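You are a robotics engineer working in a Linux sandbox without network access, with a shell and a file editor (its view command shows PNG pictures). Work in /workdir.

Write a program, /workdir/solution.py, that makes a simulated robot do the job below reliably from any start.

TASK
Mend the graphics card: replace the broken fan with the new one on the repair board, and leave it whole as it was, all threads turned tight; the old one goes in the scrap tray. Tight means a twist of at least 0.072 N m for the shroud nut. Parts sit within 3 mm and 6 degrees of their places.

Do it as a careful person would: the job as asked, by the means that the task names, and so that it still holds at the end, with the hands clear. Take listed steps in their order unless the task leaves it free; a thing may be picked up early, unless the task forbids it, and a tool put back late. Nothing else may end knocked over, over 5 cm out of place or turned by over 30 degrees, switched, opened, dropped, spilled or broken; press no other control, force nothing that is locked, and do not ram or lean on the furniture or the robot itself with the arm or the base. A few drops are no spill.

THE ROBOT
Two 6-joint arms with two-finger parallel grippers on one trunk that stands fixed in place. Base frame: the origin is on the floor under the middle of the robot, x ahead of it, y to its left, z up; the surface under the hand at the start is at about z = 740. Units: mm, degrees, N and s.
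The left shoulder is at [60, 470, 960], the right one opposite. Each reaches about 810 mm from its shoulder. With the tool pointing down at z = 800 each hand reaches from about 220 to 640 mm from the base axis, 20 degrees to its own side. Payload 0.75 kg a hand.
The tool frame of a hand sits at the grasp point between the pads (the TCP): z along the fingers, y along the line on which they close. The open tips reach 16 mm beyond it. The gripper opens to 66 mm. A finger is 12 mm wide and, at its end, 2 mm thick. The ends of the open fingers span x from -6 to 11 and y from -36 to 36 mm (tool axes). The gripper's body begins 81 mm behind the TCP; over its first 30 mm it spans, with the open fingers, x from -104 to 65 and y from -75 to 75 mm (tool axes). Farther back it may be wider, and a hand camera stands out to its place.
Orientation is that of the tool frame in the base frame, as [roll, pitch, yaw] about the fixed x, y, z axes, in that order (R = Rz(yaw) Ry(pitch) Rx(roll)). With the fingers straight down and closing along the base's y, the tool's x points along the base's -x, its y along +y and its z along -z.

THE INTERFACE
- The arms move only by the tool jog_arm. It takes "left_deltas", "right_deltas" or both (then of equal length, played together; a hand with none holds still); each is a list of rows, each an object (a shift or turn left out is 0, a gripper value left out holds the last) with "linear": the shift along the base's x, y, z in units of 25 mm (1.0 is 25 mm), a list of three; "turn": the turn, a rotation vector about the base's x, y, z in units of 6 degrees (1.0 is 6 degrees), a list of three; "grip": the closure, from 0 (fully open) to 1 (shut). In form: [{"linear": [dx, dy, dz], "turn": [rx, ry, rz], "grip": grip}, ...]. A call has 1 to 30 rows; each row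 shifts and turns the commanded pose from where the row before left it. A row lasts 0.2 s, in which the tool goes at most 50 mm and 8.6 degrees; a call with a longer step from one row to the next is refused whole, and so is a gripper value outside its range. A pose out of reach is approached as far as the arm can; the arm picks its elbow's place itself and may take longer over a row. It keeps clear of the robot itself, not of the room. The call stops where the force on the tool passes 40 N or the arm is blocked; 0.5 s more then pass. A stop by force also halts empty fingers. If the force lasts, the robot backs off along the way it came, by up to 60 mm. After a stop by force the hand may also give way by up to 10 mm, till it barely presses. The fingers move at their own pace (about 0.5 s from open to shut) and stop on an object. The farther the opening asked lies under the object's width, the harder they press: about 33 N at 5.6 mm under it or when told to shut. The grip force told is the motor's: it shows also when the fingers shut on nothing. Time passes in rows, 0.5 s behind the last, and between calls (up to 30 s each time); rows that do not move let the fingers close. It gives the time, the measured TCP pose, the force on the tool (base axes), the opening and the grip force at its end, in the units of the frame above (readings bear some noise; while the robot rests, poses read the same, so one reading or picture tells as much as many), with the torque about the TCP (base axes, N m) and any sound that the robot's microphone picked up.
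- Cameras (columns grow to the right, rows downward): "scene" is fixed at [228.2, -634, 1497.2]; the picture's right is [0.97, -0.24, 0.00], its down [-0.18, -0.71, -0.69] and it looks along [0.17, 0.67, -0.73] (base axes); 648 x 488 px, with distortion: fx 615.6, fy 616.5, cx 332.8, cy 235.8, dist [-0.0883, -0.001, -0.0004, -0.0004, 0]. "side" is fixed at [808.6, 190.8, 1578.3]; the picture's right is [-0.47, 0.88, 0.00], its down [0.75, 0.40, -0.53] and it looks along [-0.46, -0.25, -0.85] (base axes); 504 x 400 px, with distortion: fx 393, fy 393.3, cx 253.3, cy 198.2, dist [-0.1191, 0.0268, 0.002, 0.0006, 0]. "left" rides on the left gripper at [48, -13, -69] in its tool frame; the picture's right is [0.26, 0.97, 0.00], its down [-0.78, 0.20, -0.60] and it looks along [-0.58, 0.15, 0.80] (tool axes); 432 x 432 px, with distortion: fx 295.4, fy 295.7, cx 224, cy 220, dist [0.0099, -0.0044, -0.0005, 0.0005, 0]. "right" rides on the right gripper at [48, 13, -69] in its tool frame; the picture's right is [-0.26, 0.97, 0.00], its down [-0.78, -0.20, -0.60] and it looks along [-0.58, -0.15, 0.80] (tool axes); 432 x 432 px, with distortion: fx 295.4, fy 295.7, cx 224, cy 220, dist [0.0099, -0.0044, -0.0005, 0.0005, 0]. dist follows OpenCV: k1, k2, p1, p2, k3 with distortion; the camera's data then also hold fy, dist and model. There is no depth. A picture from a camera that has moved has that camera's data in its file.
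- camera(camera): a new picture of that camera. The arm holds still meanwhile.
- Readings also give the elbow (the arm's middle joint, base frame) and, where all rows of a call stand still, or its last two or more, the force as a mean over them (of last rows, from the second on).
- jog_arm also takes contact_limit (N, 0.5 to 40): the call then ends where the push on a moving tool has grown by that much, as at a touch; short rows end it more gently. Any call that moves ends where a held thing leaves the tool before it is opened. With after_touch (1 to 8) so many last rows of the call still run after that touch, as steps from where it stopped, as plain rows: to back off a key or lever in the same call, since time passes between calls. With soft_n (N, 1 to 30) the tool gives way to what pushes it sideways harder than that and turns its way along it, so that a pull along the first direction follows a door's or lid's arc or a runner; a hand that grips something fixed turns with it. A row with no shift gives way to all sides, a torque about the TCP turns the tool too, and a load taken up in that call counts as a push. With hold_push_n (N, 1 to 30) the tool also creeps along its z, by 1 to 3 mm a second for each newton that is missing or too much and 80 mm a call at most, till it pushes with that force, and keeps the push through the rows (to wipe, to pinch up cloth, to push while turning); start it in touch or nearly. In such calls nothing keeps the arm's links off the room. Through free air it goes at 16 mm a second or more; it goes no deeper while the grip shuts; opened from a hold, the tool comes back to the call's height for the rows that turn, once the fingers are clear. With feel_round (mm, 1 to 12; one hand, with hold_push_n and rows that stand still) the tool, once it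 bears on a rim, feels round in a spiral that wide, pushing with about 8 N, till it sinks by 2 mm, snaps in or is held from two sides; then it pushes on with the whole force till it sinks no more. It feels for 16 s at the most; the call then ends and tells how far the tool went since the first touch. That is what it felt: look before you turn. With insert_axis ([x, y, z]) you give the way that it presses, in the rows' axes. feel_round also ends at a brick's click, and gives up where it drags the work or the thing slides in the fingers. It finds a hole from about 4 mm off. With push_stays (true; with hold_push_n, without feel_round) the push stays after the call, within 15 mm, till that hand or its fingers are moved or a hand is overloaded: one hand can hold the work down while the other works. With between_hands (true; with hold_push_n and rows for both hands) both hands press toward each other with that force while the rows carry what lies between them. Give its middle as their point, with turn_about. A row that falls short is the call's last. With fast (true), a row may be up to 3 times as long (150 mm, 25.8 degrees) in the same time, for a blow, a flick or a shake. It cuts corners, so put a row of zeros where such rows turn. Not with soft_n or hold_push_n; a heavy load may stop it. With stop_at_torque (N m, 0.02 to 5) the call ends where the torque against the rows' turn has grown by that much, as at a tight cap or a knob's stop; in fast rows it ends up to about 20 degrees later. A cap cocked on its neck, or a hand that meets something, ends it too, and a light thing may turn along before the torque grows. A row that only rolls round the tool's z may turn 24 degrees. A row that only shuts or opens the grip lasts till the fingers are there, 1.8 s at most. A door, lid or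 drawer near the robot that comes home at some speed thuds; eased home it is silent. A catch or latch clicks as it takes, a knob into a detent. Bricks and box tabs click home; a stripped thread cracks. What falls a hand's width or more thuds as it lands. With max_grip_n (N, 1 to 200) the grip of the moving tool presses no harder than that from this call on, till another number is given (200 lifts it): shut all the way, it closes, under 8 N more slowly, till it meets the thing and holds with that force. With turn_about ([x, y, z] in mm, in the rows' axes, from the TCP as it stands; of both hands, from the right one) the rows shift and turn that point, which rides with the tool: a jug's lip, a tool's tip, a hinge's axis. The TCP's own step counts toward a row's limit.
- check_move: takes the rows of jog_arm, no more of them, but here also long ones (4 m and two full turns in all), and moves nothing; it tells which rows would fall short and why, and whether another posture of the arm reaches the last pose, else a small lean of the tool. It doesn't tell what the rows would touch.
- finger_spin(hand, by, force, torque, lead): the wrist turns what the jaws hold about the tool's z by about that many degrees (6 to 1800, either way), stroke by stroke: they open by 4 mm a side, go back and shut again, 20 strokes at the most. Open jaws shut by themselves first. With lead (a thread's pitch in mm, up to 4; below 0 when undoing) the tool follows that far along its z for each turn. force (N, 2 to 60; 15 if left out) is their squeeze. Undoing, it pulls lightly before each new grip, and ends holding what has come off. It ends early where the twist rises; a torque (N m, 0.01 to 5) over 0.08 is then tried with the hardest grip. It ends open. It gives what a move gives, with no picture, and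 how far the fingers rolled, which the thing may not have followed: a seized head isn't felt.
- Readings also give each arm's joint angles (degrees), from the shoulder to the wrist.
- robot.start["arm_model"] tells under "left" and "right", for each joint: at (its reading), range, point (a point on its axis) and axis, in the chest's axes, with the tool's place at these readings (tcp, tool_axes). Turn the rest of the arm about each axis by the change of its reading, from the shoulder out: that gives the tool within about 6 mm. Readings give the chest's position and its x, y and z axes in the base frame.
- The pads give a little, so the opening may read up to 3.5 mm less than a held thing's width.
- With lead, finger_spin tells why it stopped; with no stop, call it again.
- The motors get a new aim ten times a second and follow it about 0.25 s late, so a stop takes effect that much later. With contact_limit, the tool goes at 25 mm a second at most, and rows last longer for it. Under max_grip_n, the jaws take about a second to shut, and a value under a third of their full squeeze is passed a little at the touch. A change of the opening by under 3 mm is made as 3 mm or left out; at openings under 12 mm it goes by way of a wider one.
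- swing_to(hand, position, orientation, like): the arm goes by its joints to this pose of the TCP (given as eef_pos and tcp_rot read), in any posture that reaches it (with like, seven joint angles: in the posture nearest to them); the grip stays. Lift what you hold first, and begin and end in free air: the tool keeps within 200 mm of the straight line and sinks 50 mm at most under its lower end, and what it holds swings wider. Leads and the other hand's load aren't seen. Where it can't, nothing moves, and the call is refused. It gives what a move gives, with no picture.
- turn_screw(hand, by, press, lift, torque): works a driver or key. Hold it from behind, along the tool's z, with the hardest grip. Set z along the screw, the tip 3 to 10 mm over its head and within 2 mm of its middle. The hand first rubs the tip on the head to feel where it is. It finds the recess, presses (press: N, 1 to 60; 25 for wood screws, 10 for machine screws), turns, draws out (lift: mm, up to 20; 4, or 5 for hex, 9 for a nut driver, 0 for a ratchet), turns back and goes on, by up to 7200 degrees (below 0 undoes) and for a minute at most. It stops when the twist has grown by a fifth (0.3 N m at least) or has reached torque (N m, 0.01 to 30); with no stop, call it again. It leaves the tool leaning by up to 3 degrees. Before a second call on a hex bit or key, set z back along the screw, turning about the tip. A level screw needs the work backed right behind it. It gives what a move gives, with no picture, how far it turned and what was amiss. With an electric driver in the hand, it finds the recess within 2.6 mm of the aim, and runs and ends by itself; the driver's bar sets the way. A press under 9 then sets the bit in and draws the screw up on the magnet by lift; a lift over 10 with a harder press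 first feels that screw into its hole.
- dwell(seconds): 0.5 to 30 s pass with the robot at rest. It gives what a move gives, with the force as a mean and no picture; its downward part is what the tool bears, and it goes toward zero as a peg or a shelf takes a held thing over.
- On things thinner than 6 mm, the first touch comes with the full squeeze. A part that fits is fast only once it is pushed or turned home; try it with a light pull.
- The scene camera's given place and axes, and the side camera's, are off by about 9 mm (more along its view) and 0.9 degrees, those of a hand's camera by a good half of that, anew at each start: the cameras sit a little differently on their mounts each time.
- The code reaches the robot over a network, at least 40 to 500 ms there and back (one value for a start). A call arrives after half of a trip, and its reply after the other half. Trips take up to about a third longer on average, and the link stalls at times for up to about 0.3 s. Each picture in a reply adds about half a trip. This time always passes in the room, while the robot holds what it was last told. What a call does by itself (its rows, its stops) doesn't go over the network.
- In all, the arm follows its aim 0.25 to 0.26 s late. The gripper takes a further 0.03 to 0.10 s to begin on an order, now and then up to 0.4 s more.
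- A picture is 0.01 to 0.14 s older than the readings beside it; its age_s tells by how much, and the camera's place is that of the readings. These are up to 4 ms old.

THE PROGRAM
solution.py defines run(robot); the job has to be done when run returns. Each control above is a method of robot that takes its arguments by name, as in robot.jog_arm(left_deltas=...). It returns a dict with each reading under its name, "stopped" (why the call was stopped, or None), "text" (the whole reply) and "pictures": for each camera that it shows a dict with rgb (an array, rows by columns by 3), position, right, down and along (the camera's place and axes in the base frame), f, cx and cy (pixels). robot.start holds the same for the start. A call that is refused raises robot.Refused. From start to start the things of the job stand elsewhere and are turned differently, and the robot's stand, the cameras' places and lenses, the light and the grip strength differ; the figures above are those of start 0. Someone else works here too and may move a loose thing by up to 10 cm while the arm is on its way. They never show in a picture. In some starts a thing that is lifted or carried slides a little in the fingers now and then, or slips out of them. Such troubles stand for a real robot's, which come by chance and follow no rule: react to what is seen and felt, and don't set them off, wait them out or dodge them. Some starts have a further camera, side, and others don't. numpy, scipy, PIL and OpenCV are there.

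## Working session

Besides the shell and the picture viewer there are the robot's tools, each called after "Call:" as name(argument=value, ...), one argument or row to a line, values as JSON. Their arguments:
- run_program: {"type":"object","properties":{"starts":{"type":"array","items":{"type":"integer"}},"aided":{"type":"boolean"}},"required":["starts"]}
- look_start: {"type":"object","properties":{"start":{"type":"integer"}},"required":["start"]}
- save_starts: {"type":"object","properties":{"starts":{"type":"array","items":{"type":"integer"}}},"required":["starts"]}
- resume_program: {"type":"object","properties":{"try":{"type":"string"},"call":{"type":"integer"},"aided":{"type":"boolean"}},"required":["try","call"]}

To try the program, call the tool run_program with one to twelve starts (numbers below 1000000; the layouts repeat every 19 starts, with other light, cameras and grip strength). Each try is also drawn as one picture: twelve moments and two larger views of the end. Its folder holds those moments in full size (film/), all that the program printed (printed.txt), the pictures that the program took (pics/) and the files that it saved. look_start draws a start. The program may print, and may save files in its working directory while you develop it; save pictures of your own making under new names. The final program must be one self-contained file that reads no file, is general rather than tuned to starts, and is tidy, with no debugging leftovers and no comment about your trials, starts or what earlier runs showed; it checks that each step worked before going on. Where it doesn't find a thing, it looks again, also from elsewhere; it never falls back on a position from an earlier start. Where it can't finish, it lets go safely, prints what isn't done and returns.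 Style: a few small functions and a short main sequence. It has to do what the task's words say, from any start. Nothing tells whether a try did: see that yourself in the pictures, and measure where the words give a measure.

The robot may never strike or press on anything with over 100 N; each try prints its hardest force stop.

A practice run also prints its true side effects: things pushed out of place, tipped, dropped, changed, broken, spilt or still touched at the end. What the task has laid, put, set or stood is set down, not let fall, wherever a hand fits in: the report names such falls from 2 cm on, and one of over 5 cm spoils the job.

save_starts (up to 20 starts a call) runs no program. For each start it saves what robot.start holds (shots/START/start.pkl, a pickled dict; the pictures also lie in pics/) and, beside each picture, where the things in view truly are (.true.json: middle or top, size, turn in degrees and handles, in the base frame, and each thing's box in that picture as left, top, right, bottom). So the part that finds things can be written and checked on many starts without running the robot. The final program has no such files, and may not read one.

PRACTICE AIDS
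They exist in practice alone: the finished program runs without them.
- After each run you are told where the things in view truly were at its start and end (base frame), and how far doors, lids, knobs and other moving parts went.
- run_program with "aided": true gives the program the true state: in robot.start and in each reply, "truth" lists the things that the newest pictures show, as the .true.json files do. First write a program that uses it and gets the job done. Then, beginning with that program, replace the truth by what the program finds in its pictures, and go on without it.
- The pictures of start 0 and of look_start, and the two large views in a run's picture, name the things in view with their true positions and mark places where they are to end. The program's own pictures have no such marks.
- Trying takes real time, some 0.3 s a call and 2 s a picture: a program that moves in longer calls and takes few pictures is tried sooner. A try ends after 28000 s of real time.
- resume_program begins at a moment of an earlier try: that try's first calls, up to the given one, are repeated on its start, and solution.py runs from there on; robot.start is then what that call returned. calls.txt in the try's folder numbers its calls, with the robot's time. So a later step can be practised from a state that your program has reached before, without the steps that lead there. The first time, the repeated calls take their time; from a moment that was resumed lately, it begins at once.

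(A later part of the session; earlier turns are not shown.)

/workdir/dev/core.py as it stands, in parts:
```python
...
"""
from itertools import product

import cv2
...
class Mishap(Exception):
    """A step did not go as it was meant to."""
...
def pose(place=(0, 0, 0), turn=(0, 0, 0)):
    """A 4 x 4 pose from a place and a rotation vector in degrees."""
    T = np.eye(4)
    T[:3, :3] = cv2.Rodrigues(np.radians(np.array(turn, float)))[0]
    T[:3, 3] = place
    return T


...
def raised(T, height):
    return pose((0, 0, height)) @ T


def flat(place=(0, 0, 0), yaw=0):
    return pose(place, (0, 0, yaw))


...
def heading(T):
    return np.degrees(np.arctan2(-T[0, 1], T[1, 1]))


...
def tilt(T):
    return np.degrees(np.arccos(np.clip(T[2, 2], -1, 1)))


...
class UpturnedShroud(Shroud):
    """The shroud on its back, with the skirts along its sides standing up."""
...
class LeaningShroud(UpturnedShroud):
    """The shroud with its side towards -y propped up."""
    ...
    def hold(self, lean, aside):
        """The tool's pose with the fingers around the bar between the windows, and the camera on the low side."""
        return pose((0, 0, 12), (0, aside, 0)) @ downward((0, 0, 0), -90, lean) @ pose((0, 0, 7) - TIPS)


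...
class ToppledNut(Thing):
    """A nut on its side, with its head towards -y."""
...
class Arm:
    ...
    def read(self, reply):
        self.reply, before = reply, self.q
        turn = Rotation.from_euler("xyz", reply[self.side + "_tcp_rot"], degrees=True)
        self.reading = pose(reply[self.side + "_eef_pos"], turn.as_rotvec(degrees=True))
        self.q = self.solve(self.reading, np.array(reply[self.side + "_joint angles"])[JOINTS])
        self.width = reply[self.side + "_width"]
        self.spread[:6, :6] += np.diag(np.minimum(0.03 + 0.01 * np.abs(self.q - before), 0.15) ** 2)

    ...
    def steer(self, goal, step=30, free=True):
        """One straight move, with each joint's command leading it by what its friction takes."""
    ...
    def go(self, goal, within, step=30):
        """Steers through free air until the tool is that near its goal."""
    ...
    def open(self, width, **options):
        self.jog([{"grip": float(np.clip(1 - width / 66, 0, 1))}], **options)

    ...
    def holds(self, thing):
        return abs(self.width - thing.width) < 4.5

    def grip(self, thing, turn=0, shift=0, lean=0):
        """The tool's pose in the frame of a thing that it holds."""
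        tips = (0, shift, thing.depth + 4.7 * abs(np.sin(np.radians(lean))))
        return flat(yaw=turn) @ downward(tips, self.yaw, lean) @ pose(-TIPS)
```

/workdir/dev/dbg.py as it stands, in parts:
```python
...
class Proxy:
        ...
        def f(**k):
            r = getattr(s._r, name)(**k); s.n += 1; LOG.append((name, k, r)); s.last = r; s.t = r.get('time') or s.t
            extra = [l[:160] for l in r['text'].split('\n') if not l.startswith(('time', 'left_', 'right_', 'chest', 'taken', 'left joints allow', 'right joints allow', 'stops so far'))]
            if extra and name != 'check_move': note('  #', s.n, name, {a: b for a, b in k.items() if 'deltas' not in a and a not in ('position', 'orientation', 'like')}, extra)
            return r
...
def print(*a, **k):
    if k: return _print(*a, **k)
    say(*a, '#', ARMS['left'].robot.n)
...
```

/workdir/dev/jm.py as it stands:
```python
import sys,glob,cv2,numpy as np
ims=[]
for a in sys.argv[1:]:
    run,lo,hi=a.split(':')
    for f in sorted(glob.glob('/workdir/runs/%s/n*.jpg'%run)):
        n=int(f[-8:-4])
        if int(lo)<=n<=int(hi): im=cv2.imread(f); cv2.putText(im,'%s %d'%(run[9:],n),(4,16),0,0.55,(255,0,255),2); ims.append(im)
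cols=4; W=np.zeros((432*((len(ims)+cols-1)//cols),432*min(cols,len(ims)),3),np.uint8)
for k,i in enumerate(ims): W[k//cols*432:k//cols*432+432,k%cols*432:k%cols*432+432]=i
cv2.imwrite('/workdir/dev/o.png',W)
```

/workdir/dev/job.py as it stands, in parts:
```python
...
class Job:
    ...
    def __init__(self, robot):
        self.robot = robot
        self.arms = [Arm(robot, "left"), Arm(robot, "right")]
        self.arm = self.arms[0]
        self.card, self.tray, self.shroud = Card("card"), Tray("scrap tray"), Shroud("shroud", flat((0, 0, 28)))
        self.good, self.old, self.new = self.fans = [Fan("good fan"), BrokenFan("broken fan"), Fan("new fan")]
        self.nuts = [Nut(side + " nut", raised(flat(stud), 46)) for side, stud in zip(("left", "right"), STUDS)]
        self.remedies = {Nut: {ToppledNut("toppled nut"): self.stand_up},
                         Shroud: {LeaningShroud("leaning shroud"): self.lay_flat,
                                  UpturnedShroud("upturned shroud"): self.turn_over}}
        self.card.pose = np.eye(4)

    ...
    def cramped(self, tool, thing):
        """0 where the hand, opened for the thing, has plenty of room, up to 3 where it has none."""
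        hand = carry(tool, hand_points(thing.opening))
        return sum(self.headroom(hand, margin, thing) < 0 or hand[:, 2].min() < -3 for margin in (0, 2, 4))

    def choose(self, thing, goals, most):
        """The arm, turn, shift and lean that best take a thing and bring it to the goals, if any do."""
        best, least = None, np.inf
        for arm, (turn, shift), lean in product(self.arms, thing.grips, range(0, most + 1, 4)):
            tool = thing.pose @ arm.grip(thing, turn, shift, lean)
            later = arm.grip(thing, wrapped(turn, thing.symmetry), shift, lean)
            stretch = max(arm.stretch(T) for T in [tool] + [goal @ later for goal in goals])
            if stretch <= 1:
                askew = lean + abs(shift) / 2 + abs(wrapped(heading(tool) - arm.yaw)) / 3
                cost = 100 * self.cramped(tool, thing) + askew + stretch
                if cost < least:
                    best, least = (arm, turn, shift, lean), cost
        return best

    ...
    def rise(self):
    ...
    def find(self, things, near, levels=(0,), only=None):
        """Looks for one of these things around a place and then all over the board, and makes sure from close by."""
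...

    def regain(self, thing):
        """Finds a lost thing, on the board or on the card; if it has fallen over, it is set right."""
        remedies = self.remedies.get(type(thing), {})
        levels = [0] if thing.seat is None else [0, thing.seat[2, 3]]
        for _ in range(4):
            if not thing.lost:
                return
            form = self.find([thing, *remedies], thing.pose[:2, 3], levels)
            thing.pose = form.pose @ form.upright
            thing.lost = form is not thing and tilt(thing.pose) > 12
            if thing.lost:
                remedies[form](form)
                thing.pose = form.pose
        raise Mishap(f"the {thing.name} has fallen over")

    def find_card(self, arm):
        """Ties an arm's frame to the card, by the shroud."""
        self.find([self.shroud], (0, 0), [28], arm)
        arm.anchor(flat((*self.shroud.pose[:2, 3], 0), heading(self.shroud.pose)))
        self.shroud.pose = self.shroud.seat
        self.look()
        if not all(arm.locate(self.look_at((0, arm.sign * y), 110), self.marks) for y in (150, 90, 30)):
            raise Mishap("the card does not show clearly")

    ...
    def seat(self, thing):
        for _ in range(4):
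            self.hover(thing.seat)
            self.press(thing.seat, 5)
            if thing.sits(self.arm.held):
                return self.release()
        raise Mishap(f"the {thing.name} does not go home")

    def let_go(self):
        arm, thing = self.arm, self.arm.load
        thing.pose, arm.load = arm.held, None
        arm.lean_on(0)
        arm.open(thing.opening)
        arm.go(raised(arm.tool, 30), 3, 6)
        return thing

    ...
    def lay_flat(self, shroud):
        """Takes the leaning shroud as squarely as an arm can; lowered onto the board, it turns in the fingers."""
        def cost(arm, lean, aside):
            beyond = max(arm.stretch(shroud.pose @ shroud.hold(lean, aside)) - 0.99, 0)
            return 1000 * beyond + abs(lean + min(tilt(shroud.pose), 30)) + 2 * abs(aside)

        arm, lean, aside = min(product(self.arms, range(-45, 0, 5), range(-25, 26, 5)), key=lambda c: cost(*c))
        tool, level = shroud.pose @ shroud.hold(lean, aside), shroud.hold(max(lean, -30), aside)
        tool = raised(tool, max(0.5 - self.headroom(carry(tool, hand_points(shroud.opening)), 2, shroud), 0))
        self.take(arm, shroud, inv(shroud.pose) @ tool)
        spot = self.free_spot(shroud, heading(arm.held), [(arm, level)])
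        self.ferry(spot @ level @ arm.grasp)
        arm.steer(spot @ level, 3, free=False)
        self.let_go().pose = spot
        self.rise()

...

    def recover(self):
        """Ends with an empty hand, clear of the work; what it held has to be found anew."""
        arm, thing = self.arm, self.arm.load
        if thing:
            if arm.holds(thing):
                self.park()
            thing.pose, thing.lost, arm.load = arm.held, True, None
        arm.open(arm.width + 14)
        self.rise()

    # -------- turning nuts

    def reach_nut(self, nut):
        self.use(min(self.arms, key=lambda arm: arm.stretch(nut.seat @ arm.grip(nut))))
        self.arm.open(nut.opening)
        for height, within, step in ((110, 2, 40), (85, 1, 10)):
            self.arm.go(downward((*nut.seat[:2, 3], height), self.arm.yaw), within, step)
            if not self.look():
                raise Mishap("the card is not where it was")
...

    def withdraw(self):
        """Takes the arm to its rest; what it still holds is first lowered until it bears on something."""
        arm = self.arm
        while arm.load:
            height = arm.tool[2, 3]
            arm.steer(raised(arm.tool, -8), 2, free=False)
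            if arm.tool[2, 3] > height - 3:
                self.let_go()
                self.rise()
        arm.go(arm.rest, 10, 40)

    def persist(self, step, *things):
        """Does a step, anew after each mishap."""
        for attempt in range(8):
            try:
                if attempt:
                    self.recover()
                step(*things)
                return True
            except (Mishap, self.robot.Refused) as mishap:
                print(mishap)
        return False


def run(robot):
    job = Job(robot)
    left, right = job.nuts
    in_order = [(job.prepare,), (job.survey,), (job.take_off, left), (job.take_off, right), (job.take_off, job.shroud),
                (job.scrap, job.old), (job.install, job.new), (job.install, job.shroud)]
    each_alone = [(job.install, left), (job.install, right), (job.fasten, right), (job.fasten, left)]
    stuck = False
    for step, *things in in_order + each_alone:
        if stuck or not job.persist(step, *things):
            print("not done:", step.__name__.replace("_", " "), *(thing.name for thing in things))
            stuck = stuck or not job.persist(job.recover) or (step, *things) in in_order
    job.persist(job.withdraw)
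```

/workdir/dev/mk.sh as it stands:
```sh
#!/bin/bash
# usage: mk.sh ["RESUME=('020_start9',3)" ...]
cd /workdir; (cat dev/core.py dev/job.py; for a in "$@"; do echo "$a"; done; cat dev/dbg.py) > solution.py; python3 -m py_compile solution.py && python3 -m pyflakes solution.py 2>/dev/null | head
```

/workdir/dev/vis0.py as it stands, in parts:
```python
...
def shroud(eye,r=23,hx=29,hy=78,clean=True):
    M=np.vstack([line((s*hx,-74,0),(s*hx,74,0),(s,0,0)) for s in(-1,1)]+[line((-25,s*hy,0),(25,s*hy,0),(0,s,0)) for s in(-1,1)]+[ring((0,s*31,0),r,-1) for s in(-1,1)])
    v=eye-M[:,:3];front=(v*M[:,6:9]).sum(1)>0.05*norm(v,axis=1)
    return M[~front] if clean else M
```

```bash
cd /workdir && python3 - <<'E'
s=open('dev/job.py').read()
old=s[s.index("        def cost(arm, lean, aside):"):s.index("        tool = raised(tool, max(0.5")]
new='''        def plan(arm, lean, aside):
            tool, level = shroud.pose @ shroud.hold(lean, aside), shroud.hold(max(lean, -30), aside)
            stretch = max(arm.stretch(tool), arm.stretch(flat(shroud.pose[:3, 3], heading(shroud.pose)) @ level), 0.99)
            return 1000 * stretch + abs(lean + min(tilt(shroud.pose), 30)) + 2 * abs(aside), arm, tool, level

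        plans = [plan(*choice) for choice in product(self.arms, range(-45, 16, 5), range(-25, 26, 5))]
        _, arm, tool, level = min(plans, key=lambda p: p[0])
'''
s=s.replace(old,new)
old=s[s.index("    def recover(self):"):s.index("    # -------- turning nuts")]
new='''    def lower(self):
        """Lowers the load where it is until it bears on something, and lets it go."""
        arm, height = self.arm, np.inf
        while arm.tool[2, 3] < height - 3:
            height = arm.tool[2, 3]
            arm.steer(raised(arm.tool, -8), 2, free=False)
        self.let_go()

    def recover(self):
        """Ends with an empty hand, clear of the work; what it held has to be found anew."""
        arm, thing = self.arm, self.arm.load
        if thing:
            for put_down in (self.park, self.park, self.lower):
                if arm.load and arm.holds(thing):
                    with suppress(Mishap):
                        put_down()
            thing.pose, thing.lost, arm.load = arm.held, True, None
        arm.open(arm.width + 14)
        self.rise()

'''
s=s.replace(old,new)
old=s[s.index("    def withdraw(self):"):s.index("    def persist(self")]
new='''    def withdraw(self):
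        self.arm.go(self.arm.rest, 10, 40)

'''
s=s.replace(old,new)
old=s[s.index("    stuck = False\n"):]
new='''    stuck = False
    for step, *things in in_order + each_alone:
        if stuck or not job.persist(step, *things):
            print("not done:", step.__name__.replace("_", " "), *(thing.name for thing in things))
            stuck = stuck or not job.persist(job.recover) or (step, *things) in in_order
    job.persist(job.withdraw)
'''
assert old==new
open('dev/job.py','w').write(s)
s=open('dev/core.py').read()
s=s.replace("from itertools import product\n","from contextlib import suppress\nfrom itertools import product\n")
open('dev/core.py','w').write(s)
E
dev/mk.sh "RESUME=('068_start323',4)" "AFTER='shroud'" "STOP=5"
```

```text
(no output)
```

Call:
resume_program(
  try="068_start323",
  call=287,
  aided=true,
)

```text
start 323: the program ran to its end; ended at 523 s after 39 calls; force stops 0; side effects: none; picture: runs/069_start323/film.png
truly, at the start (base frame, mm): fan shroud middle [443.0, -28.0, 783.0], turned -90.0 degrees; fan middle [350.0, 172.0, 754.0], turned 0.0 degrees; fan middle [443.0, -59.0, 780.0], turned -90.0 degrees; shroud nut middle [443.0, 41.0, 799.0], turned -90.0 degrees; shroud nut middle [443.0, -97.0, 799.0], turned -90.0 degrees; broken fan middle [443.0, 3.0, 780.0], turned -90.0 degrees; scrap tray top [503.0, -263.0, 752.0], turned -90.0 degrees; scrap tray middle [503.0, -263.0, 760.0], turned -90.0 degrees; graphics card middle [439.0, -27.0, 777.0], turned -90.0 degrees; repair board middle [463.0, -28.0, 752.0], turned -90.0 degrees
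truly, at the end (base frame, mm): fan shroud middle [346.0, -24.0, 754.0], turned -90.0 degrees; fan middle [350.0, 172.0, 754.0], turned 0.0 degrees; fan middle [444.0, -59.0, 780.0], turned -90.0 degrees; shroud nut middle [441.0, 97.0, 758.0], turned -176.0 degrees; shroud nut middle [443.0, -154.0, 758.0], turned -89.0 degrees; broken fan middle [444.0, 2.0, 780.0], turned -90.0 degrees; scrap tray top [503.0, -263.0, 752.0], turned -90.0 degrees; graphics card middle [439.0, -27.0, 777.0], turned -90.0 degrees; repair board middle [463.0, -28.0, 752.0], turned -90.0 degrees; scrap tray middle [503.0, -263.0, 760.0], turned -90.0 degrees; graphics card leaflet middle [744.0, 26.0, 873.0], turned -86.0 degrees
```

```bash
cd /workdir && sed -i 's/with suppress(Mishap):/with suppress(Mishap, self.robot.Refused):/' dev/job.py && cp dev/core.py dev/core_v18.py && cp dev/job.py dev/job_v18.py && cat dev/core.py dev/job.py > /tmp/f.py && awk 'length>120{print FILENAME": "FNR": "length}' dev/core.py dev/job.py; grep -n -i "debug\|trial\|start [0-9]\|earlier\|truth\|open(.*\.\(py\|txt\|pkl\)\|TODO" /tmp/f.py; python3 - <<'E'
import ast,re
s=open('/tmp/f.py').read(); t=ast.parse(s)
names=[n.name for n in ast.walk(t) if isinstance(n,(ast.FunctionDef,ast.ClassDef))]+[x.id for n in t.body if isinstance(n,ast.Assign) for x in n.targets]
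print('unused',[n for n in set(names) if len(re.findall(r'\b'+n+r'\b',s))<2])
print('longest',sorted([(n.end_lineno-n.lineno+1,n.name) for n in ast.walk(t) if isinstance(n,ast.FunctionDef)])[-5:])
E
dev/mk.sh "DROP={'shroud':.06}" "SEED=5" "STOP=8"
```

```text
unused []
longest [(18, 'take'), (19, '__init__'), (24, 'spot'), (25, 'fit'), (25, 'start_nut')]
```

Call:
run_program(
  starts=[335,336,337,338,339,340,341,343,345,353,361,364],
  aided=true,
)

```text
start 335: the program ran to its end; ended at 657 s after 416 calls; force stops 0; side effects: none; picture: runs/070_start335/film.png
truly, at the start (base frame, mm): fan shroud middle [393.0, -28.0, 783.0], turned -90.0 degrees; fan middle [330.0, 203.0, 754.0], turned 46.0 degrees; fan middle [393.0, -59.0, 780.0], turned -90.0 degrees; shroud nut middle [393.0, 41.0, 799.0], turned -90.0 degrees; shroud nut middle [393.0, -97.0, 799.0], turned -90.0 degrees; broken fan middle [393.0, 3.0, 780.0], turned -90.0 degrees; scrap tray top [453.0, -263.0, 752.0], turned -90.0 degrees; scrap tray middle [453.0, -263.0, 760.0], turned -90.0 degrees; graphics card middle [389.0, -27.0, 777.0], turned -90.0 degrees; repair board middle [413.0, -28.0, 752.0], turned -90.0 degrees; graphics card leaflet middle [725.0, 27.0, 873.0], turned -86.0 degrees
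truly, at the end (base frame, mm): fan shroud middle [394.0, -27.0, 783.0], turned -90.0 degrees; fan middle [394.0, 2.0, 780.0], turned 90.0 degrees; fan middle [393.0, -59.0, 780.0], turned -90.0 degrees; shroud nut middle [393.0, 96.0, 758.0], turned -177.0 degrees; shroud nut middle [393.0, -153.0, 758.0], turned -100.0 degrees; broken fan middle [454.0, -263.0, 758.0], turned -90.0 degrees; scrap tray top [453.0, -263.0, 752.0], turned -90.0 degrees; graphics card middle [389.0, -27.0, 777.0], turned -90.0 degrees; repair board middle [413.0, -28.0, 752.0], turned -90.0 degrees; scrap tray middle [453.0, -263.0, 760.0], turned -90.0 degrees; graphics card leaflet middle [725.0, 27.0, 873.0], turned -86.0 degrees
DROPPED shroud at [-93.6   -0.42  40.31] [(300, -28, 754, -90, 0)] # 346
dropped # 346
the shroud is not where it was # 361

start 336: the program ran to its end; ended at 649 s after 442 calls; force stops 3, the hardest at 40 N; side effects: gpu is still touched; picture: runs/070_start336/film.png
truly, at the start (base frame, mm): fan shroud middle [393.0, -78.0, 783.0], turned -90.0 degrees; fan middle [460.0, 139.0, 754.0], turned 105.0 degrees; fan middle [393.0, -109.0, 780.0], turned -90.0 degrees; shroud nut middle [393.0, -9.0, 799.0], turned -90.0 degrees; shroud nut middle [393.0, -147.0, 799.0], turned -90.0 degrees; broken fan middle [393.0, -47.0, 780.0], turned -90.0 degrees; scrap tray top [453.0, -313.0, 752.0], turned -90.0 degrees; graphics card middle [389.0, -77.0, 777.0], turned -90.0 degrees; scrap tray middle [453.0, -313.0, 760.0], turned -90.0 degrees; repair board middle [413.0, -78.0, 752.0], turned -90.0 degrees; graphics card leaflet middle [741.0, -128.0, 873.0], turned -95.0 degrees
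truly, at the end (base frame, mm): fan shroud middle [321.0, -78.0, 754.0], turned -89.0 degrees; fan middle [393.0, -45.0, 779.0], turned 90.0 degrees; fan middle [394.0, -108.0, 779.0], turned -90.0 degrees; shroud nut middle [470.0, -61.0, 758.0], turned -106.0 degrees; shroud nut middle [392.0, -205.0, 758.0], turned -91.0 degrees; broken fan middle [455.0, -311.0, 758.0], turned -91.0 degrees; scrap tray top [454.0, -312.0, 752.0], turned -90.0 degrees; graphics card middle [390.0, -76.0, 777.0], turned -90.0 degrees; repair board middle [414.0, -77.0, 752.0], turned -90.0 degrees; scrap tray middle [454.0, -312.0, 760.0], turned -90.0 degrees; graphics card leaflet middle [741.0, -128.0, 873.0], turned -95.0 degrees
DROPPED shroud at [-69.49  -0.48  53.95] [(321, -78, 754, -89, 0)] # 255
dropped # 255
the right arm does not get to its aim # 344
the right arm does not get to its aim # 359
the right arm does not get to its aim # 373
stopped in row 3 (right hand): the force on the tool passed its limit at 40 N (the readings are from after the stop); the commanded pose is now the measured one # 387
the right arm does not get to its aim # 396
stopped in row 3 (right hand): the force on the tool passed its limit at 40 N (the readings are from after the stop); the commanded pose is now the measured one # 413
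stopped in row 3 (right hand): the force on the tool passed its limit at 40 N (the readings are from after the stop); the commanded pose is now the measured one # 429
the right arm does not get to its aim # 442
not done: install shroud # 442
not done: install left nut # 442
not done: install right nut # 442
not done: fasten right nut # 442
not done: fasten left nut # 442

start 337: the program ran to its end; ended at 842 s after 504 calls; force stops 0; side effects: none; picture: runs/070_start337/film.png
truly, at the start (base frame, mm): fan shroud middle [393.0, 22.0, 783.0], turned -90.0 degrees; fan middle [312.0, 219.0, 754.0], turned -142.0 degrees; fan middle [393.0, -9.0, 780.0], turned -90.0 degrees; shroud nut middle [393.0, 91.0, 799.0], turned -90.0 degrees; shroud nut middle [393.0, -47.0, 799.0], turned -90.0 degrees; broken fan middle [393.0, 53.0, 780.0], turned -90.0 degrees; scrap tray top [453.0, -213.0, 752.0], turned -90.0 degrees; graphics card middle [389.0, 23.0, 777.0], turned -90.0 degrees; repair board middle [413.0, 22.0, 752.0], turned -90.0 degrees; scrap tray middle [453.0, -213.0, 760.0], turned -90.0 degrees
truly, at the end (base frame, mm): fan shroud middle [393.0, 23.0, 783.0], turned 90.0 degrees; fan middle [394.0, 53.0, 780.0], turned 180.0 degrees; fan middle [394.0, -9.0, 780.0], turned -90.0 degrees; shroud nut middle [394.0, 147.0, 758.0], turned -178.0 degrees; shroud nut middle [393.0, -104.0, 758.0], turned -107.0 degrees; broken fan middle [457.0, -212.0, 758.0], turned -90.0 degrees; scrap tray top [453.0, -213.0, 752.0], turned -90.0 degrees; graphics card middle [390.0, 23.0, 777.0], turned -90.0 degrees; repair board middle [413.0, 22.0, 752.0], turned -90.0 degrees; scrap tray middle [453.0, -213.0, 760.0],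 turned -90.0 degrees; graphics card leaflet middle [711.0, 21.0, 873.0], turned -87.0 degrees
DROPPED shroud at [28.49 18.02 70.1 ] [(481, 40, 754, -89, 180)] # 259
dropped # 259
DROPPED shroud at [ 62.34 160.6   51.88] [(456, 182, 763, 90, 17)] # 429
dropped # 429

start 338: the program ran to its end; ended at 548 s after 422 calls; force stops 0; side effects: none; picture: runs/070_start338/film.png
truly, at the start (base frame, mm): fan shroud middle [343.0, 22.0, 783.0], turned -90.0 degrees; fan middle [379.0, 263.0, 754.0], turned -80.0 degrees; fan middle [343.0, -9.0, 780.0], turned -90.0 degrees; shroud nut middle [343.0, 91.0, 799.0], turned -90.0 degrees; shroud nut middle [343.0, -47.0, 799.0], turned -90.0 degrees; broken fan middle [343.0, 53.0, 780.0], turned -90.0 degrees; scrap tray top [403.0, -213.0, 752.0], turned -90.0 degrees; scrap tray middle [403.0, -213.0, 760.0], turned -90.0 degrees; graphics card middle [339.0, 23.0, 777.0], turned -90.0 degrees; repair board middle [363.0, 22.0, 752.0], turned -90.0 degrees; graphics card leaflet middle [651.0, 148.0, 873.0], turned -85.0 degrees
truly, at the end (base frame, mm): fan shroud middle [343.0, 21.0, 783.0], turned -90.0 degrees; fan middle [342.0, 53.0, 780.0], turned -90.0 degrees; fan middle [343.0, -9.0, 780.0], turned -90.0 degrees; shroud nut middle [343.0, 147.0, 758.0], turned -170.0 degrees; shroud nut middle [343.0, -102.0, 758.0], turned -104.0 degrees; broken fan middle [405.0, -212.0, 758.0], turned -90.0 degrees; scrap tray top [403.0, -213.0, 752.0], turned -90.0 degrees; graphics card middle [339.0, 23.0, 777.0], turned -90.0 degrees; repair board middle [363.0, 22.0, 752.0], turned -90.0 degrees; scrap tray middle [403.0, -213.0, 760.0], turned -90.0 degrees; graphics card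 leaflet middle [651.0, 148.0, 873.0], turned -85.0 degrees; yellow plug middle [512.0, -677.0, 745.0], turned -90.0 degrees
DROPPED shroud at [71.67 18.29 50.48] [(414, 41, 754, -90, 0)] # 369
dropped # 369

start 339: the program ran to its end; ended at 672 s after 464 calls; force stops 0; side effects: none; picture: runs/070_start339/film.png
truly, at the start (base frame, mm): fan shroud middle [393.0, -28.0, 783.0], turned -90.0 degrees; fan middle [324.0, 187.0, 754.0], turned -175.0 degrees; fan middle [393.0, -59.0, 780.0], turned -90.0 degrees; shroud nut middle [393.0, 41.0, 799.0], turned -90.0 degrees; shroud nut middle [393.0, -97.0, 799.0], turned -90.0 degrees; broken fan middle [393.0, 3.0, 780.0], turned -90.0 degrees; scrap tray top [453.0, -263.0, 752.0], turned -90.0 degrees; graphics card middle [389.0, -27.0, 777.0], turned -90.0 degrees; repair board middle [413.0, -28.0, 752.0], turned -90.0 degrees; scrap tray middle [453.0, -263.0, 760.0], turned -90.0 degrees; graphics card leaflet middle [717.0, -15.0, 873.0], turned -87.0 degrees
truly, at the end (base frame, mm): fan shroud middle [394.0, -27.0, 783.0], turned -90.0 degrees; fan middle [394.0, 3.0, 780.0], turned -180.0 degrees; fan middle [394.0, -58.0, 780.0], turned -90.0 degrees; shroud nut middle [394.0, 94.0, 758.0], turned -176.0 degrees; shroud nut middle [394.0, -153.0, 758.0], turned -107.0 degrees; broken fan middle [454.0, -260.0, 758.0], turned -89.0 degrees; scrap tray top [453.0, -263.0, 752.0], turned -90.0 degrees; graphics card middle [390.0, -27.0, 777.0], turned -90.0 degrees; repair board middle [413.0, -28.0, 752.0], turned -90.0 degrees; scrap tray middle [453.0, -263.0, 760.0], turned -90.0 degrees; graphics card leaflet middle [717.0, -15.0, 873.0], turned -87.0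 degrees
DROPPED shroud at [ 37.08 -29.72  66.37] [(430, -57, 773, -91, 44)] # 268
dropped # 268
DROPPED shroud at [ -39.69 -213.17   46.94] [(355, -239, 754, -92, 0)] # 406
dropped # 406
the shroud is not where it was # 419

start 340: the program ran to its end; ended at 700 s after 413 calls; force stops 0; side effects: none; picture: runs/070_start340/film.png
truly, at the start (base frame, mm): fan shroud middle [343.0, 22.0, 783.0], turned -90.0 degrees; fan middle [297.0, 249.0, 754.0], turned 96.0 degrees; fan middle [343.0, -9.0, 780.0], turned -90.0 degrees; shroud nut middle [343.0, 91.0, 799.0], turned -90.0 degrees; shroud nut middle [343.0, -47.0, 799.0], turned -90.0 degrees; broken fan middle [343.0, 53.0, 780.0], turned -90.0 degrees; scrap tray top [403.0, -213.0, 752.0], turned -90.0 degrees; scrap tray middle [403.0, -213.0, 760.0], turned -90.0 degrees; graphics card middle [339.0, 23.0, 777.0], turned -90.0 degrees; repair board middle [363.0, 22.0, 752.0], turned -90.0 degrees; graphics card leaflet middle [650.0, -80.0, 873.0], turned -87.0 degrees
truly, at the end (base frame, mm): fan shroud middle [344.0, 22.0, 783.0], turned -90.0 degrees; fan middle [343.0, 53.0, 780.0], turned 90.0 degrees; fan middle [343.0, -8.0, 780.0], turned -90.0 degrees; shroud nut middle [342.0, 146.0, 758.0], turned -167.0 degrees; shroud nut middle [343.0, -105.0, 758.0], turned -109.0 degrees; broken fan middle [401.0, -212.0, 758.0], turned -90.0 degrees; scrap tray top [403.0, -213.0, 752.0], turned -90.0 degrees; graphics card middle [339.0, 23.0, 777.0], turned -90.0 degrees; repair board middle [363.0, 22.0, 752.0], turned -90.0 degrees; scrap tray middle [403.0, -213.0, 760.0], turned -90.0 degrees; graphics card leaflet middle [650.0, -80.0, 873.0], turned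 -87.0 degrees; yellow plug middle [512.0, -677.0, 745.0], turned -90.0 degrees
DROPPED shroud at [73.54 15.86 43.36] [(417, 37, 754, -91, 0)] # 371
dropped # 371

start 341: the program ran to its end; ended at 667 s after 474 calls; force stops 0; side effects: none; picture: runs/070_start341/film.png
truly, at the start (base frame, mm): fan shroud middle [393.0, 72.0, 783.0], turned -90.0 degrees; fan middle [398.0, 269.0, 754.0], turned -97.0 degrees; fan middle [393.0, 41.0, 780.0], turned -90.0 degrees; shroud nut middle [393.0, 141.0, 799.0], turned -90.0 degrees; shroud nut middle [393.0, 3.0, 799.0], turned -90.0 degrees; broken fan middle [393.0, 103.0, 780.0], turned -90.0 degrees; scrap tray top [453.0, -163.0, 752.0], turned -90.0 degrees; scrap tray middle [453.0, -163.0, 760.0], turned -90.0 degrees; graphics card middle [389.0, 73.0, 777.0], turned -90.0 degrees; repair board middle [413.0, 72.0, 752.0], turned -90.0 degrees; graphics card leaflet middle [697.0, 120.0, 873.0], turned -86.0 degrees
truly, at the end (base frame, mm): fan shroud middle [393.0, 71.0, 783.0], turned -90.0 degrees; fan middle [393.0, 102.0, 780.0], turned -91.0 degrees; fan middle [392.0, 40.0, 780.0], turned -90.0 degrees; shroud nut middle [391.0, 197.0, 758.0], turned 172.0 degrees; shroud nut middle [338.0, -50.0, 758.0], turned -166.0 degrees; broken fan middle [455.0, -159.0, 758.0], turned -90.0 degrees; scrap tray top [453.0, -163.0, 752.0], turned -90.0 degrees; graphics card middle [389.0, 73.0, 777.0], turned -90.0 degrees; repair board middle [413.0, 72.0, 752.0], turned -90.0 degrees; scrap tray middle [453.0, -163.0, 760.0], turned -90.0 degrees; graphics card leaflet middle [697.0, 120.0, 873.0], turned -86.0 degrees
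DROPPED shroud at [ 0.36 -0.67 49.01] [(393, 71, 783, -90, 0)] # 256
dropped # 256
DROPPED shroud at [72.51 11.49 49.25] [(465, 83, 754, -91, 0)] # 419
dropped # 419

start 343: the program ran to its end; ended at 764 s after 545 calls; force stops 0; side effects: none; picture: runs/070_start343/film.png
truly, at the start (base frame, mm): fan shroud middle [393.0, -28.0, 783.0], turned -90.0 degrees; fan middle [314.0, 160.0, 754.0], turned 169.0 degrees; fan middle [393.0, -59.0, 780.0], turned -90.0 degrees; shroud nut middle [393.0, 41.0, 799.0], turned -90.0 degrees; shroud nut middle [393.0, -97.0, 799.0], turned -90.0 degrees; broken fan middle [393.0, 3.0, 780.0], turned -90.0 degrees; scrap tray top [453.0, -263.0, 752.0], turned -90.0 degrees; graphics card middle [389.0, -27.0, 777.0], turned -90.0 degrees; scrap tray middle [453.0, -263.0, 760.0], turned -90.0 degrees; repair board middle [413.0, -28.0, 752.0], turned -90.0 degrees
truly, at the end (base frame, mm): fan shroud middle [393.0, -28.0, 783.0], turned 90.0 degrees; fan middle [393.0, 3.0, 780.0], turned -180.0 degrees; fan middle [393.0, -58.0, 780.0], turned -90.0 degrees; shroud nut middle [394.0, 95.0, 758.0], turned -176.0 degrees; shroud nut middle [393.0, -152.0, 758.0], turned -106.0 degrees; broken fan middle [454.0, -260.0, 758.0], turned -90.0 degrees; scrap tray top [453.0, -263.0, 752.0], turned -90.0 degrees; graphics card middle [389.0, -27.0, 777.0], turned -90.0 degrees; repair board middle [413.0, -28.0, 752.0], turned -90.0 degrees; scrap tray middle [453.0, -263.0, 760.0], turned -90.0 degrees; graphics card leaflet middle [756.0, 48.0, 873.0], turned -90.0 degrees; yellow plug middle [563.0, -727.0, 745.0], turned -90.0 degrees
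DROPPED shroud at [ 19.49 -10.13  70.16] [(421, -40, 781, -95, 34)] # 260
dropped # 260
no room for the leaning shroud # 282
DROPPED shroud at [27.06  0.21 69.35] [(477, -31, 754, -95, 180)] # 399
dropped # 399

start 345: the program ran to its end; ended at 733 s after 482 calls; force stops 0; side effects: none; picture: runs/070_start345/film.png
truly, at the start (base frame, mm): fan shroud middle [443.0, -28.0, 783.0], turned -90.0 degrees; fan middle [371.0, 229.0, 754.0], turned -86.0 degrees; fan middle [443.0, -59.0, 780.0], turned -90.0 degrees; shroud nut middle [443.0, 41.0, 799.0], turned -90.0 degrees; shroud nut middle [443.0, -97.0, 799.0], turned -90.0 degrees; broken fan middle [443.0, 3.0, 780.0], turned -90.0 degrees; scrap tray top [503.0, -263.0, 752.0], turned -90.0 degrees; graphics card middle [439.0, -27.0, 777.0], turned -90.0 degrees; repair board middle [463.0, -28.0, 752.0], turned -90.0 degrees; scrap tray middle [503.0, -263.0, 760.0], turned -90.0 degrees
truly, at the end (base frame, mm): fan shroud middle [444.0, -26.0, 783.0], turned -90.0 degrees; fan middle [443.0, 4.0, 780.0], turned -90.0 degrees; fan middle [444.0, -58.0, 780.0], turned -90.0 degrees; shroud nut middle [441.0, 100.0, 758.0], turned 168.0 degrees; shroud nut middle [443.0, -152.0, 758.0], turned -99.0 degrees; broken fan middle [503.0, -261.0, 758.0], turned -90.0 degrees; scrap tray top [503.0, -262.0, 752.0], turned -90.0 degrees; graphics card middle [439.0, -26.0, 777.0], turned -90.0 degrees; repair board middle [463.0, -28.0, 752.0], turned -90.0 degrees; scrap tray middle [503.0, -262.0, 760.0], turned -90.0 degrees; graphics card leaflet middle [798.0, -86.0, 873.0], turned -88.0 degrees
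DROPPED shroud at [-15.61   0.13  67.43] [(422, -29, 784, -90, 28)] # 258
dropped # 258
DROPPED shroud at [-7.4  -1.99 68.75] [(422, -27, 784, -90, 25)] # 398
dropped # 398
the leaning shroud is not where it was # 411

start 353: the program ran to its end; ended at 501 s after 385 calls; force stops 0; side effects: none; picture: runs/070_start353/film.png
truly, at the start (base frame, mm): fan shroud middle [293.0, -28.0, 783.0], turned -90.0 degrees; fan middle [336.0, 174.0, 754.0], turned -84.0 degrees; fan middle [293.0, -59.0, 780.0], turned -90.0 degrees; shroud nut middle [293.0, 41.0, 799.0], turned -90.0 degrees; shroud nut middle [293.0, -97.0, 799.0], turned -90.0 degrees; broken fan middle [293.0, 3.0, 780.0], turned -90.0 degrees; scrap tray top [353.0, -263.0, 752.0], turned -90.0 degrees; scrap tray middle [353.0, -263.0, 760.0], turned -90.0 degrees; graphics card middle [289.0, -27.0, 777.0], turned -90.0 degrees; repair board middle [313.0, -28.0, 752.0], turned -90.0 degrees; graphics card leaflet middle [613.0, -99.0, 873.0], turned -85.0 degrees
truly, at the end (base frame, mm): fan shroud middle [294.0, -27.0, 783.0], turned -90.0 degrees; fan middle [293.0, 4.0, 780.0], turned -90.0 degrees; fan middle [294.0, -58.0, 780.0], turned -90.0 degrees; shroud nut middle [367.0, 42.0, 758.0], turned -170.0 degrees; shroud nut middle [368.0, -98.0, 758.0], turned -108.0 degrees; broken fan middle [357.0, -262.0, 758.0], turned -90.0 degrees; scrap tray top [353.0, -263.0, 752.0], turned -90.0 degrees; graphics card middle [289.0, -27.0, 777.0], turned -90.0 degrees; repair board middle [313.0, -28.0, 752.0], turned -90.0 degrees; scrap tray middle [353.0, -263.0, 760.0], turned -90.0 degrees; graphics card leaflet middle [613.0, -99.0, 873.0], turned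 -85.0 degrees
DROPPED shroud at [62.21 -7.13 61.34] [(366, -33, 766, -92, 8)] # 347
dropped # 347

start 361: the program ran to its end; ended at 619 s after 369 calls; force stops 0; side effects: none; picture: runs/070_start361/film.png
truly, at the start (base frame, mm): fan shroud middle [443.0, -28.0, 783.0], turned -90.0 degrees; fan middle [350.0, 172.0, 754.0], turned 0.0 degrees; fan middle [443.0, -59.0, 780.0], turned -90.0 degrees; shroud nut middle [443.0, 41.0, 799.0], turned -90.0 degrees; shroud nut middle [443.0, -97.0, 799.0], turned -90.0 degrees; broken fan middle [443.0, 3.0, 780.0], turned -90.0 degrees; scrap tray top [503.0, -263.0, 752.0], turned -90.0 degrees; graphics card middle [439.0, -27.0, 777.0], turned -90.0 degrees; scrap tray middle [503.0, -263.0, 760.0], turned -90.0 degrees; repair board middle [463.0, -28.0, 752.0], turned -90.0 degrees
truly, at the end (base frame, mm): fan shroud middle [444.0, -27.0, 783.0], turned -90.0 degrees; fan middle [443.0, 3.0, 780.0], turned 0.0 degrees; fan middle [443.0, -58.0, 780.0], turned -90.0 degrees; shroud nut middle [442.0, 96.0, 758.0], turned 178.0 degrees; shroud nut middle [443.0, -152.0, 758.0], turned -87.0 degrees; broken fan middle [506.0, -260.0, 758.0], turned -89.0 degrees; scrap tray top [503.0, -263.0, 752.0], turned -90.0 degrees; graphics card middle [439.0, -27.0, 777.0], turned -90.0 degrees; repair board middle [463.0, -28.0, 752.0], turned -90.0 degrees; scrap tray middle [503.0, -263.0, 760.0], turned -90.0 degrees; graphics card leaflet middle [744.0, 26.0, 873.0], turned -86.0 degrees

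start 364: the program ran to its end; ended at 588 s after 416 calls; force stops 0; side effects: none; picture: runs/070_start364/film.png
truly, at the start (base frame, mm): fan shroud middle [443.0, -28.0, 783.0], turned -90.0 degrees; fan middle [371.0, 229.0, 754.0], turned -86.0 degrees; fan middle [443.0, -59.0, 780.0], turned -90.0 degrees; shroud nut middle [443.0, 41.0, 799.0], turned -90.0 degrees; shroud nut middle [443.0, -97.0, 799.0], turned -90.0 degrees; broken fan middle [443.0, 3.0, 780.0], turned -90.0 degrees; scrap tray top [503.0, -263.0, 752.0], turned -90.0 degrees; graphics card middle [439.0, -27.0, 777.0], turned -90.0 degrees; repair board middle [463.0, -28.0, 752.0], turned -90.0 degrees; scrap tray middle [503.0, -263.0, 760.0], turned -90.0 degrees
truly, at the end (base frame, mm): fan shroud middle [444.0, -27.0, 783.0], turned -90.0 degrees; fan middle [444.0, 3.0, 780.0], turned -90.0 degrees; fan middle [444.0, -58.0, 780.0], turned -90.0 degrees; shroud nut middle [440.0, 98.0, 758.0], turned 169.0 degrees; shroud nut middle [443.0, -152.0, 758.0], turned -105.0 degrees; broken fan middle [506.0, -258.0, 758.0], turned -90.0 degrees; scrap tray top [503.0, -263.0, 752.0], turned -90.0 degrees; graphics card middle [439.0, -27.0, 777.0], turned -90.0 degrees; repair board middle [463.0, -28.0, 752.0], turned -90.0 degrees; scrap tray middle [503.0, -263.0, 760.0], turned -90.0 degrees; graphics card leaflet middle [798.0, -86.0, 873.0], turned -88.0 degrees
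the left arm does not get to its aim # 53
DROPPED shroud at [-45.53   1.06  69.67] [(395, -28, 773, -90, 43)] # 264
dropped # 264
```

```bash
cd /workdir && awk '/STEP 7/{f=1} f' runs/070_start336/log.txt | grep -v "leaning\|upturned" | cut -c1-220 | head -18; echo; grep -B3 -A2 "does not get" runs/070_start364/log.txt | cut -c1-220; echo; grep -B4 -A5 "no room" runs/070_start343/log.txt | cut -c1-200; python3 dev/jm.py 070_start336:330:343
```

```text
STEP 7 install shroud # 333 t 502.9 cpu 35
  choose shroud 16 ('right', 0, 0, 0, 'cramped', np.int64(3))
  choose shroud 32 ('right', 0, 0, 0, 'cramped', np.int64(3))
  locate right # 338 True 195 0.70 1 jump [-1.25 -1.78 -2.43 -0.32  0.26 -0.  ]
  refit shroud # 338 1.00 by [-0.44  0.57 -0.6   0.26 -0.04  0.27] at [-72.56  -0.36  -0.87] [(321, -78, 754, -89, 0)]
  locate right # 340 True 102 0.66 1 jump [-0.15 -0.54 -0.92 -0.07  0.04 -0.07]
  refit shroud # 340 1.00 by [ 0.04 -0.01 -0.13  0.07 -0.06 -0.07] at [-72.52  -0.37  -1.  ] [(321, -78, 754, -89, 0)]
  HELD [-72.7    2.92  18.  ] (1, 5) [-1.02 -0.82 -8.04] [-1.21 -1.36 -7.57] [-1.3  -1.55 -7.47] [-1.59 -1.65 -7.27]
the right arm does not get to its aim # 344
  choose shroud 16 ('right', 0, 0, 0, 'cramped', np.int64(3))
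  choose shroud 32 ('right', 0, 0, 0, 'cramped', np.int64(3))
  locate right # 352 True 208 0.71 1 jump [-0.01  0.53  0.51  0.14 -0.07  0.  ]
  refit shroud # 352 1.00 by [ 0.03 -0.06 -0.   -0.02 -0.05 -0.08] at [-72.49  -0.42  -1.  ] [(321, -78, 754, -89, 0)]
  locate right # 355 True 116 0.74 1 jump [ 0.83  0.18 -0.09  0.08 -0.02 -0.09]
  refit shroud # 355 1.00 by [-0.04  0.36 -0.2   0.23 -0.03 -0.01] at [-72.53  -0.06  -1.21] [(321, -78, 754, -89, 0)]
  HELD [-72.73   3.15  17.81] (1, 5) [-0.73  0.72 -8.54] [-1.02  0.58 -8.16] [-1.72  0.19 -7.96] [-1.63  0.11 -7.95]
the right arm does not get to its aim # 359
  choose shroud 16 ('right', 0, 0, 0, 'cramped', np.int64(3))

  refit new fan # 48 0.93 by [ 1.08 -0.45  0.36 -0.1   0.12  0.07] at [-72.53 256.    -0.03] [(371, 229, 754, -86, 0), (443, -59, 780, -90, 0)]
STEP 2 take_off left nut # 48 t 59.7 cpu 17
  HELD [  0.  69. 110.] (2, 40) [-0.94  0.19  6.35] [ 0.49 -2.1   6.29] [ 0.3  -0.81  6.1 ] [ 1.5  -1.18  5.8 ]
the left arm does not get to its aim # 53
  locate left # 59 True 102 0.94 1 jump [-0.01  0.37 -0.24  0.06  0.01  0.04]
  locate left # 62 True 89 0.91 1 jump [ 0.03  0.   -0.03  0.03  0.    0.03]

  locate right # 278 False 83 0.38 7 jump [0. 0. 0. 0. 0. 0.]
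  refit leaning shroud # 278 0.90 by [-0.11 -0.41 -0.56  0.2   0.07  0.08] at [ 23.41 -10.79  27.27] [(421, -40, 781, -95, 34)]
  held  leaning shroud # 281 0.80 by [ 0.05  0.57  0.19 -0.87 -0.09 -0.04] [(421, -40, 781, -96, 34)]
  tips leaning shroud 10.4 sank [ 1.2  -0.86 -0.39]
no room for the leaning shroud # 282
  spot leaning shroud [100.   0.]
  held  leaning shroud # 284 0.86 by [ 0.05 -0.08  0.09 -1.1  -0.35 -0.19] [(416, -41, 823, -99, 1)]
  locate right # 284 True 54 0.82 1 jump [ 0.3  -1.31 -0.33 -0.1   0.02 -0.25]
  held  leaning shroud # 289 0.86 by [-0.04 -0.03  0.08 -0.26 -0.15 -0.07] [(494, -30, 793, -98, 1)]
  locate right # 289 False 23 0.57 7 jump [0. 0. 0. 0. 0. 0.]
```

View /workdir/dev/o.png

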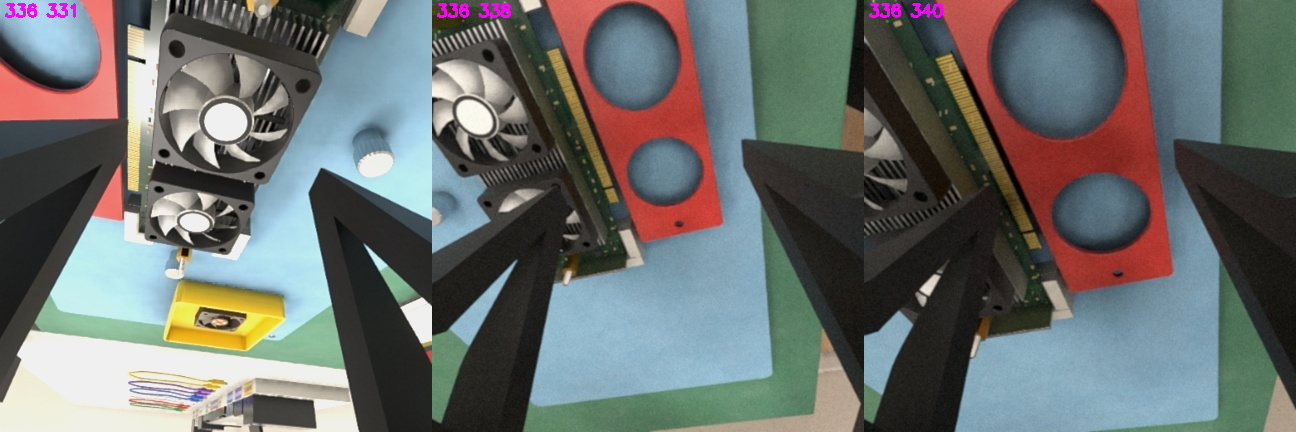

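```bash
cd /workdir && python3 - <<'E'
s=open('dev/job.py').read()
old=s[s.index("    def regain(self, thing):"):s.index("    def find_card(self, arm):")]
new='''    def regain(self, thing):
        """Finds a lost thing, on the board or on the card; if it has fallen over or is hemmed in, it is set right."""
        remedies = self.remedies.get(type(thing), {})
        levels = [0] if thing.seat is None else [0, thing.seat[2, 3]]
        for _ in range(4):
            form = self.find([thing, *remedies], thing.pose[:2, 3], levels) if thing.lost else thing
            thing.pose, thing.lost = form.pose @ form.upright, False
            if form is thing or tilt(thing.pose) < 12:
                if thing is not self.shroud or thing.seated or not self.hemmed_in(thing):
                    return
                form = self.leaning
                form.pose = thing.pose @ inv(form.upright)
            thing.lost = True
            remedies[form](form)
            thing.pose = form.pose
        raise Mishap(f"the {thing.name} does not come to lie well")

'''
s=s.replace(old,new)
old=s[s.index("        self.remedies = {Nut"):s.index("        self.card.pose = np.eye(4)")]
new='''        self.leaning = LeaningShroud("fallen shroud")
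        self.remedies = {Nut: {ToppledNut("toppled nut"): self.stand_up},
                         Shroud: {self.leaning: self.lay_flat, UpturnedShroud("upturned shroud"): self.turn_over}}
'''
s=s.replace(old,new.replace('"fallen shroud"','"leaning shroud"'))
old="    def choose(self, thing, goals, most):"
new='''    def hemmed_in(self, thing):
        return all(self.cramped(thing.pose @ self.arm.grip(thing, *grip), thing) == 3 for grip in thing.grips)

'''+old
s=s.replace(old,new)
open('dev/job.py','w').write(s)
E
dev/mk.sh "RESUME=('070_start336',7)" "STOP=8"
```

```text
(no output)
```

Call:
resume_program(
  try="070_start336",
  call=333,
  aided=true,
)

```text
start 336: the program ran to its end; ended at 712 s after 96 calls; force stops 0; side effects: none; picture: runs/071_start336/film.png
truly, at the start (base frame, mm): fan shroud middle [393.0, -78.0, 783.0], turned -90.0 degrees; fan middle [460.0, 139.0, 754.0], turned 105.0 degrees; fan middle [393.0, -109.0, 780.0], turned -90.0 degrees; shroud nut middle [393.0, -9.0, 799.0], turned -90.0 degrees; shroud nut middle [393.0, -147.0, 799.0], turned -90.0 degrees; broken fan middle [393.0, -47.0, 780.0], turned -90.0 degrees; scrap tray top [453.0, -313.0, 752.0], turned -90.0 degrees; graphics card middle [389.0, -77.0, 777.0], turned -90.0 degrees; scrap tray middle [453.0, -313.0, 760.0], turned -90.0 degrees; repair board middle [413.0, -78.0, 752.0], turned -90.0 degrees; graphics card leaflet middle [741.0, -128.0, 873.0], turned -95.0 degrees
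truly, at the end (base frame, mm): fan shroud middle [321.0, -78.0, 754.0], turned -89.0 degrees; fan middle [394.0, -47.0, 780.0], turned 90.0 degrees; fan middle [394.0, -109.0, 780.0], turned -90.0 degrees; shroud nut middle [470.0, -61.0, 758.0], turned -106.0 degrees; shroud nut middle [392.0, -205.0, 758.0], turned -91.0 degrees; broken fan middle [454.0, -312.0, 758.0], turned -91.0 degrees; scrap tray top [453.0, -313.0, 752.0], turned -90.0 degrees; graphics card middle [389.0, -77.0, 777.0], turned -90.0 degrees; repair board middle [413.0, -78.0, 752.0], turned -90.0 degrees; scrap tray middle [453.0, -313.0, 760.0], turned -90.0 degrees; graphics card leaflet middle [741.0, -128.0, 873.0], turned -95.0 degrees
the leaning shroud is not where it was # 338
the leaning shroud is not where it was # 351
the leaning shroud is not where it was # 364
the leaning shroud is not where it was # 377
the leaning shroud is not where it was # 390
the leaning shroud is not where it was # 403
the leaning shroud is not where it was # 416
the leaning shroud is not where it was # 429
not done: install shroud # 429
not done: install left nut # 429
not done: install right nut # 429
not done: fasten right nut # 429
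not done: fasten left nut # 429
```

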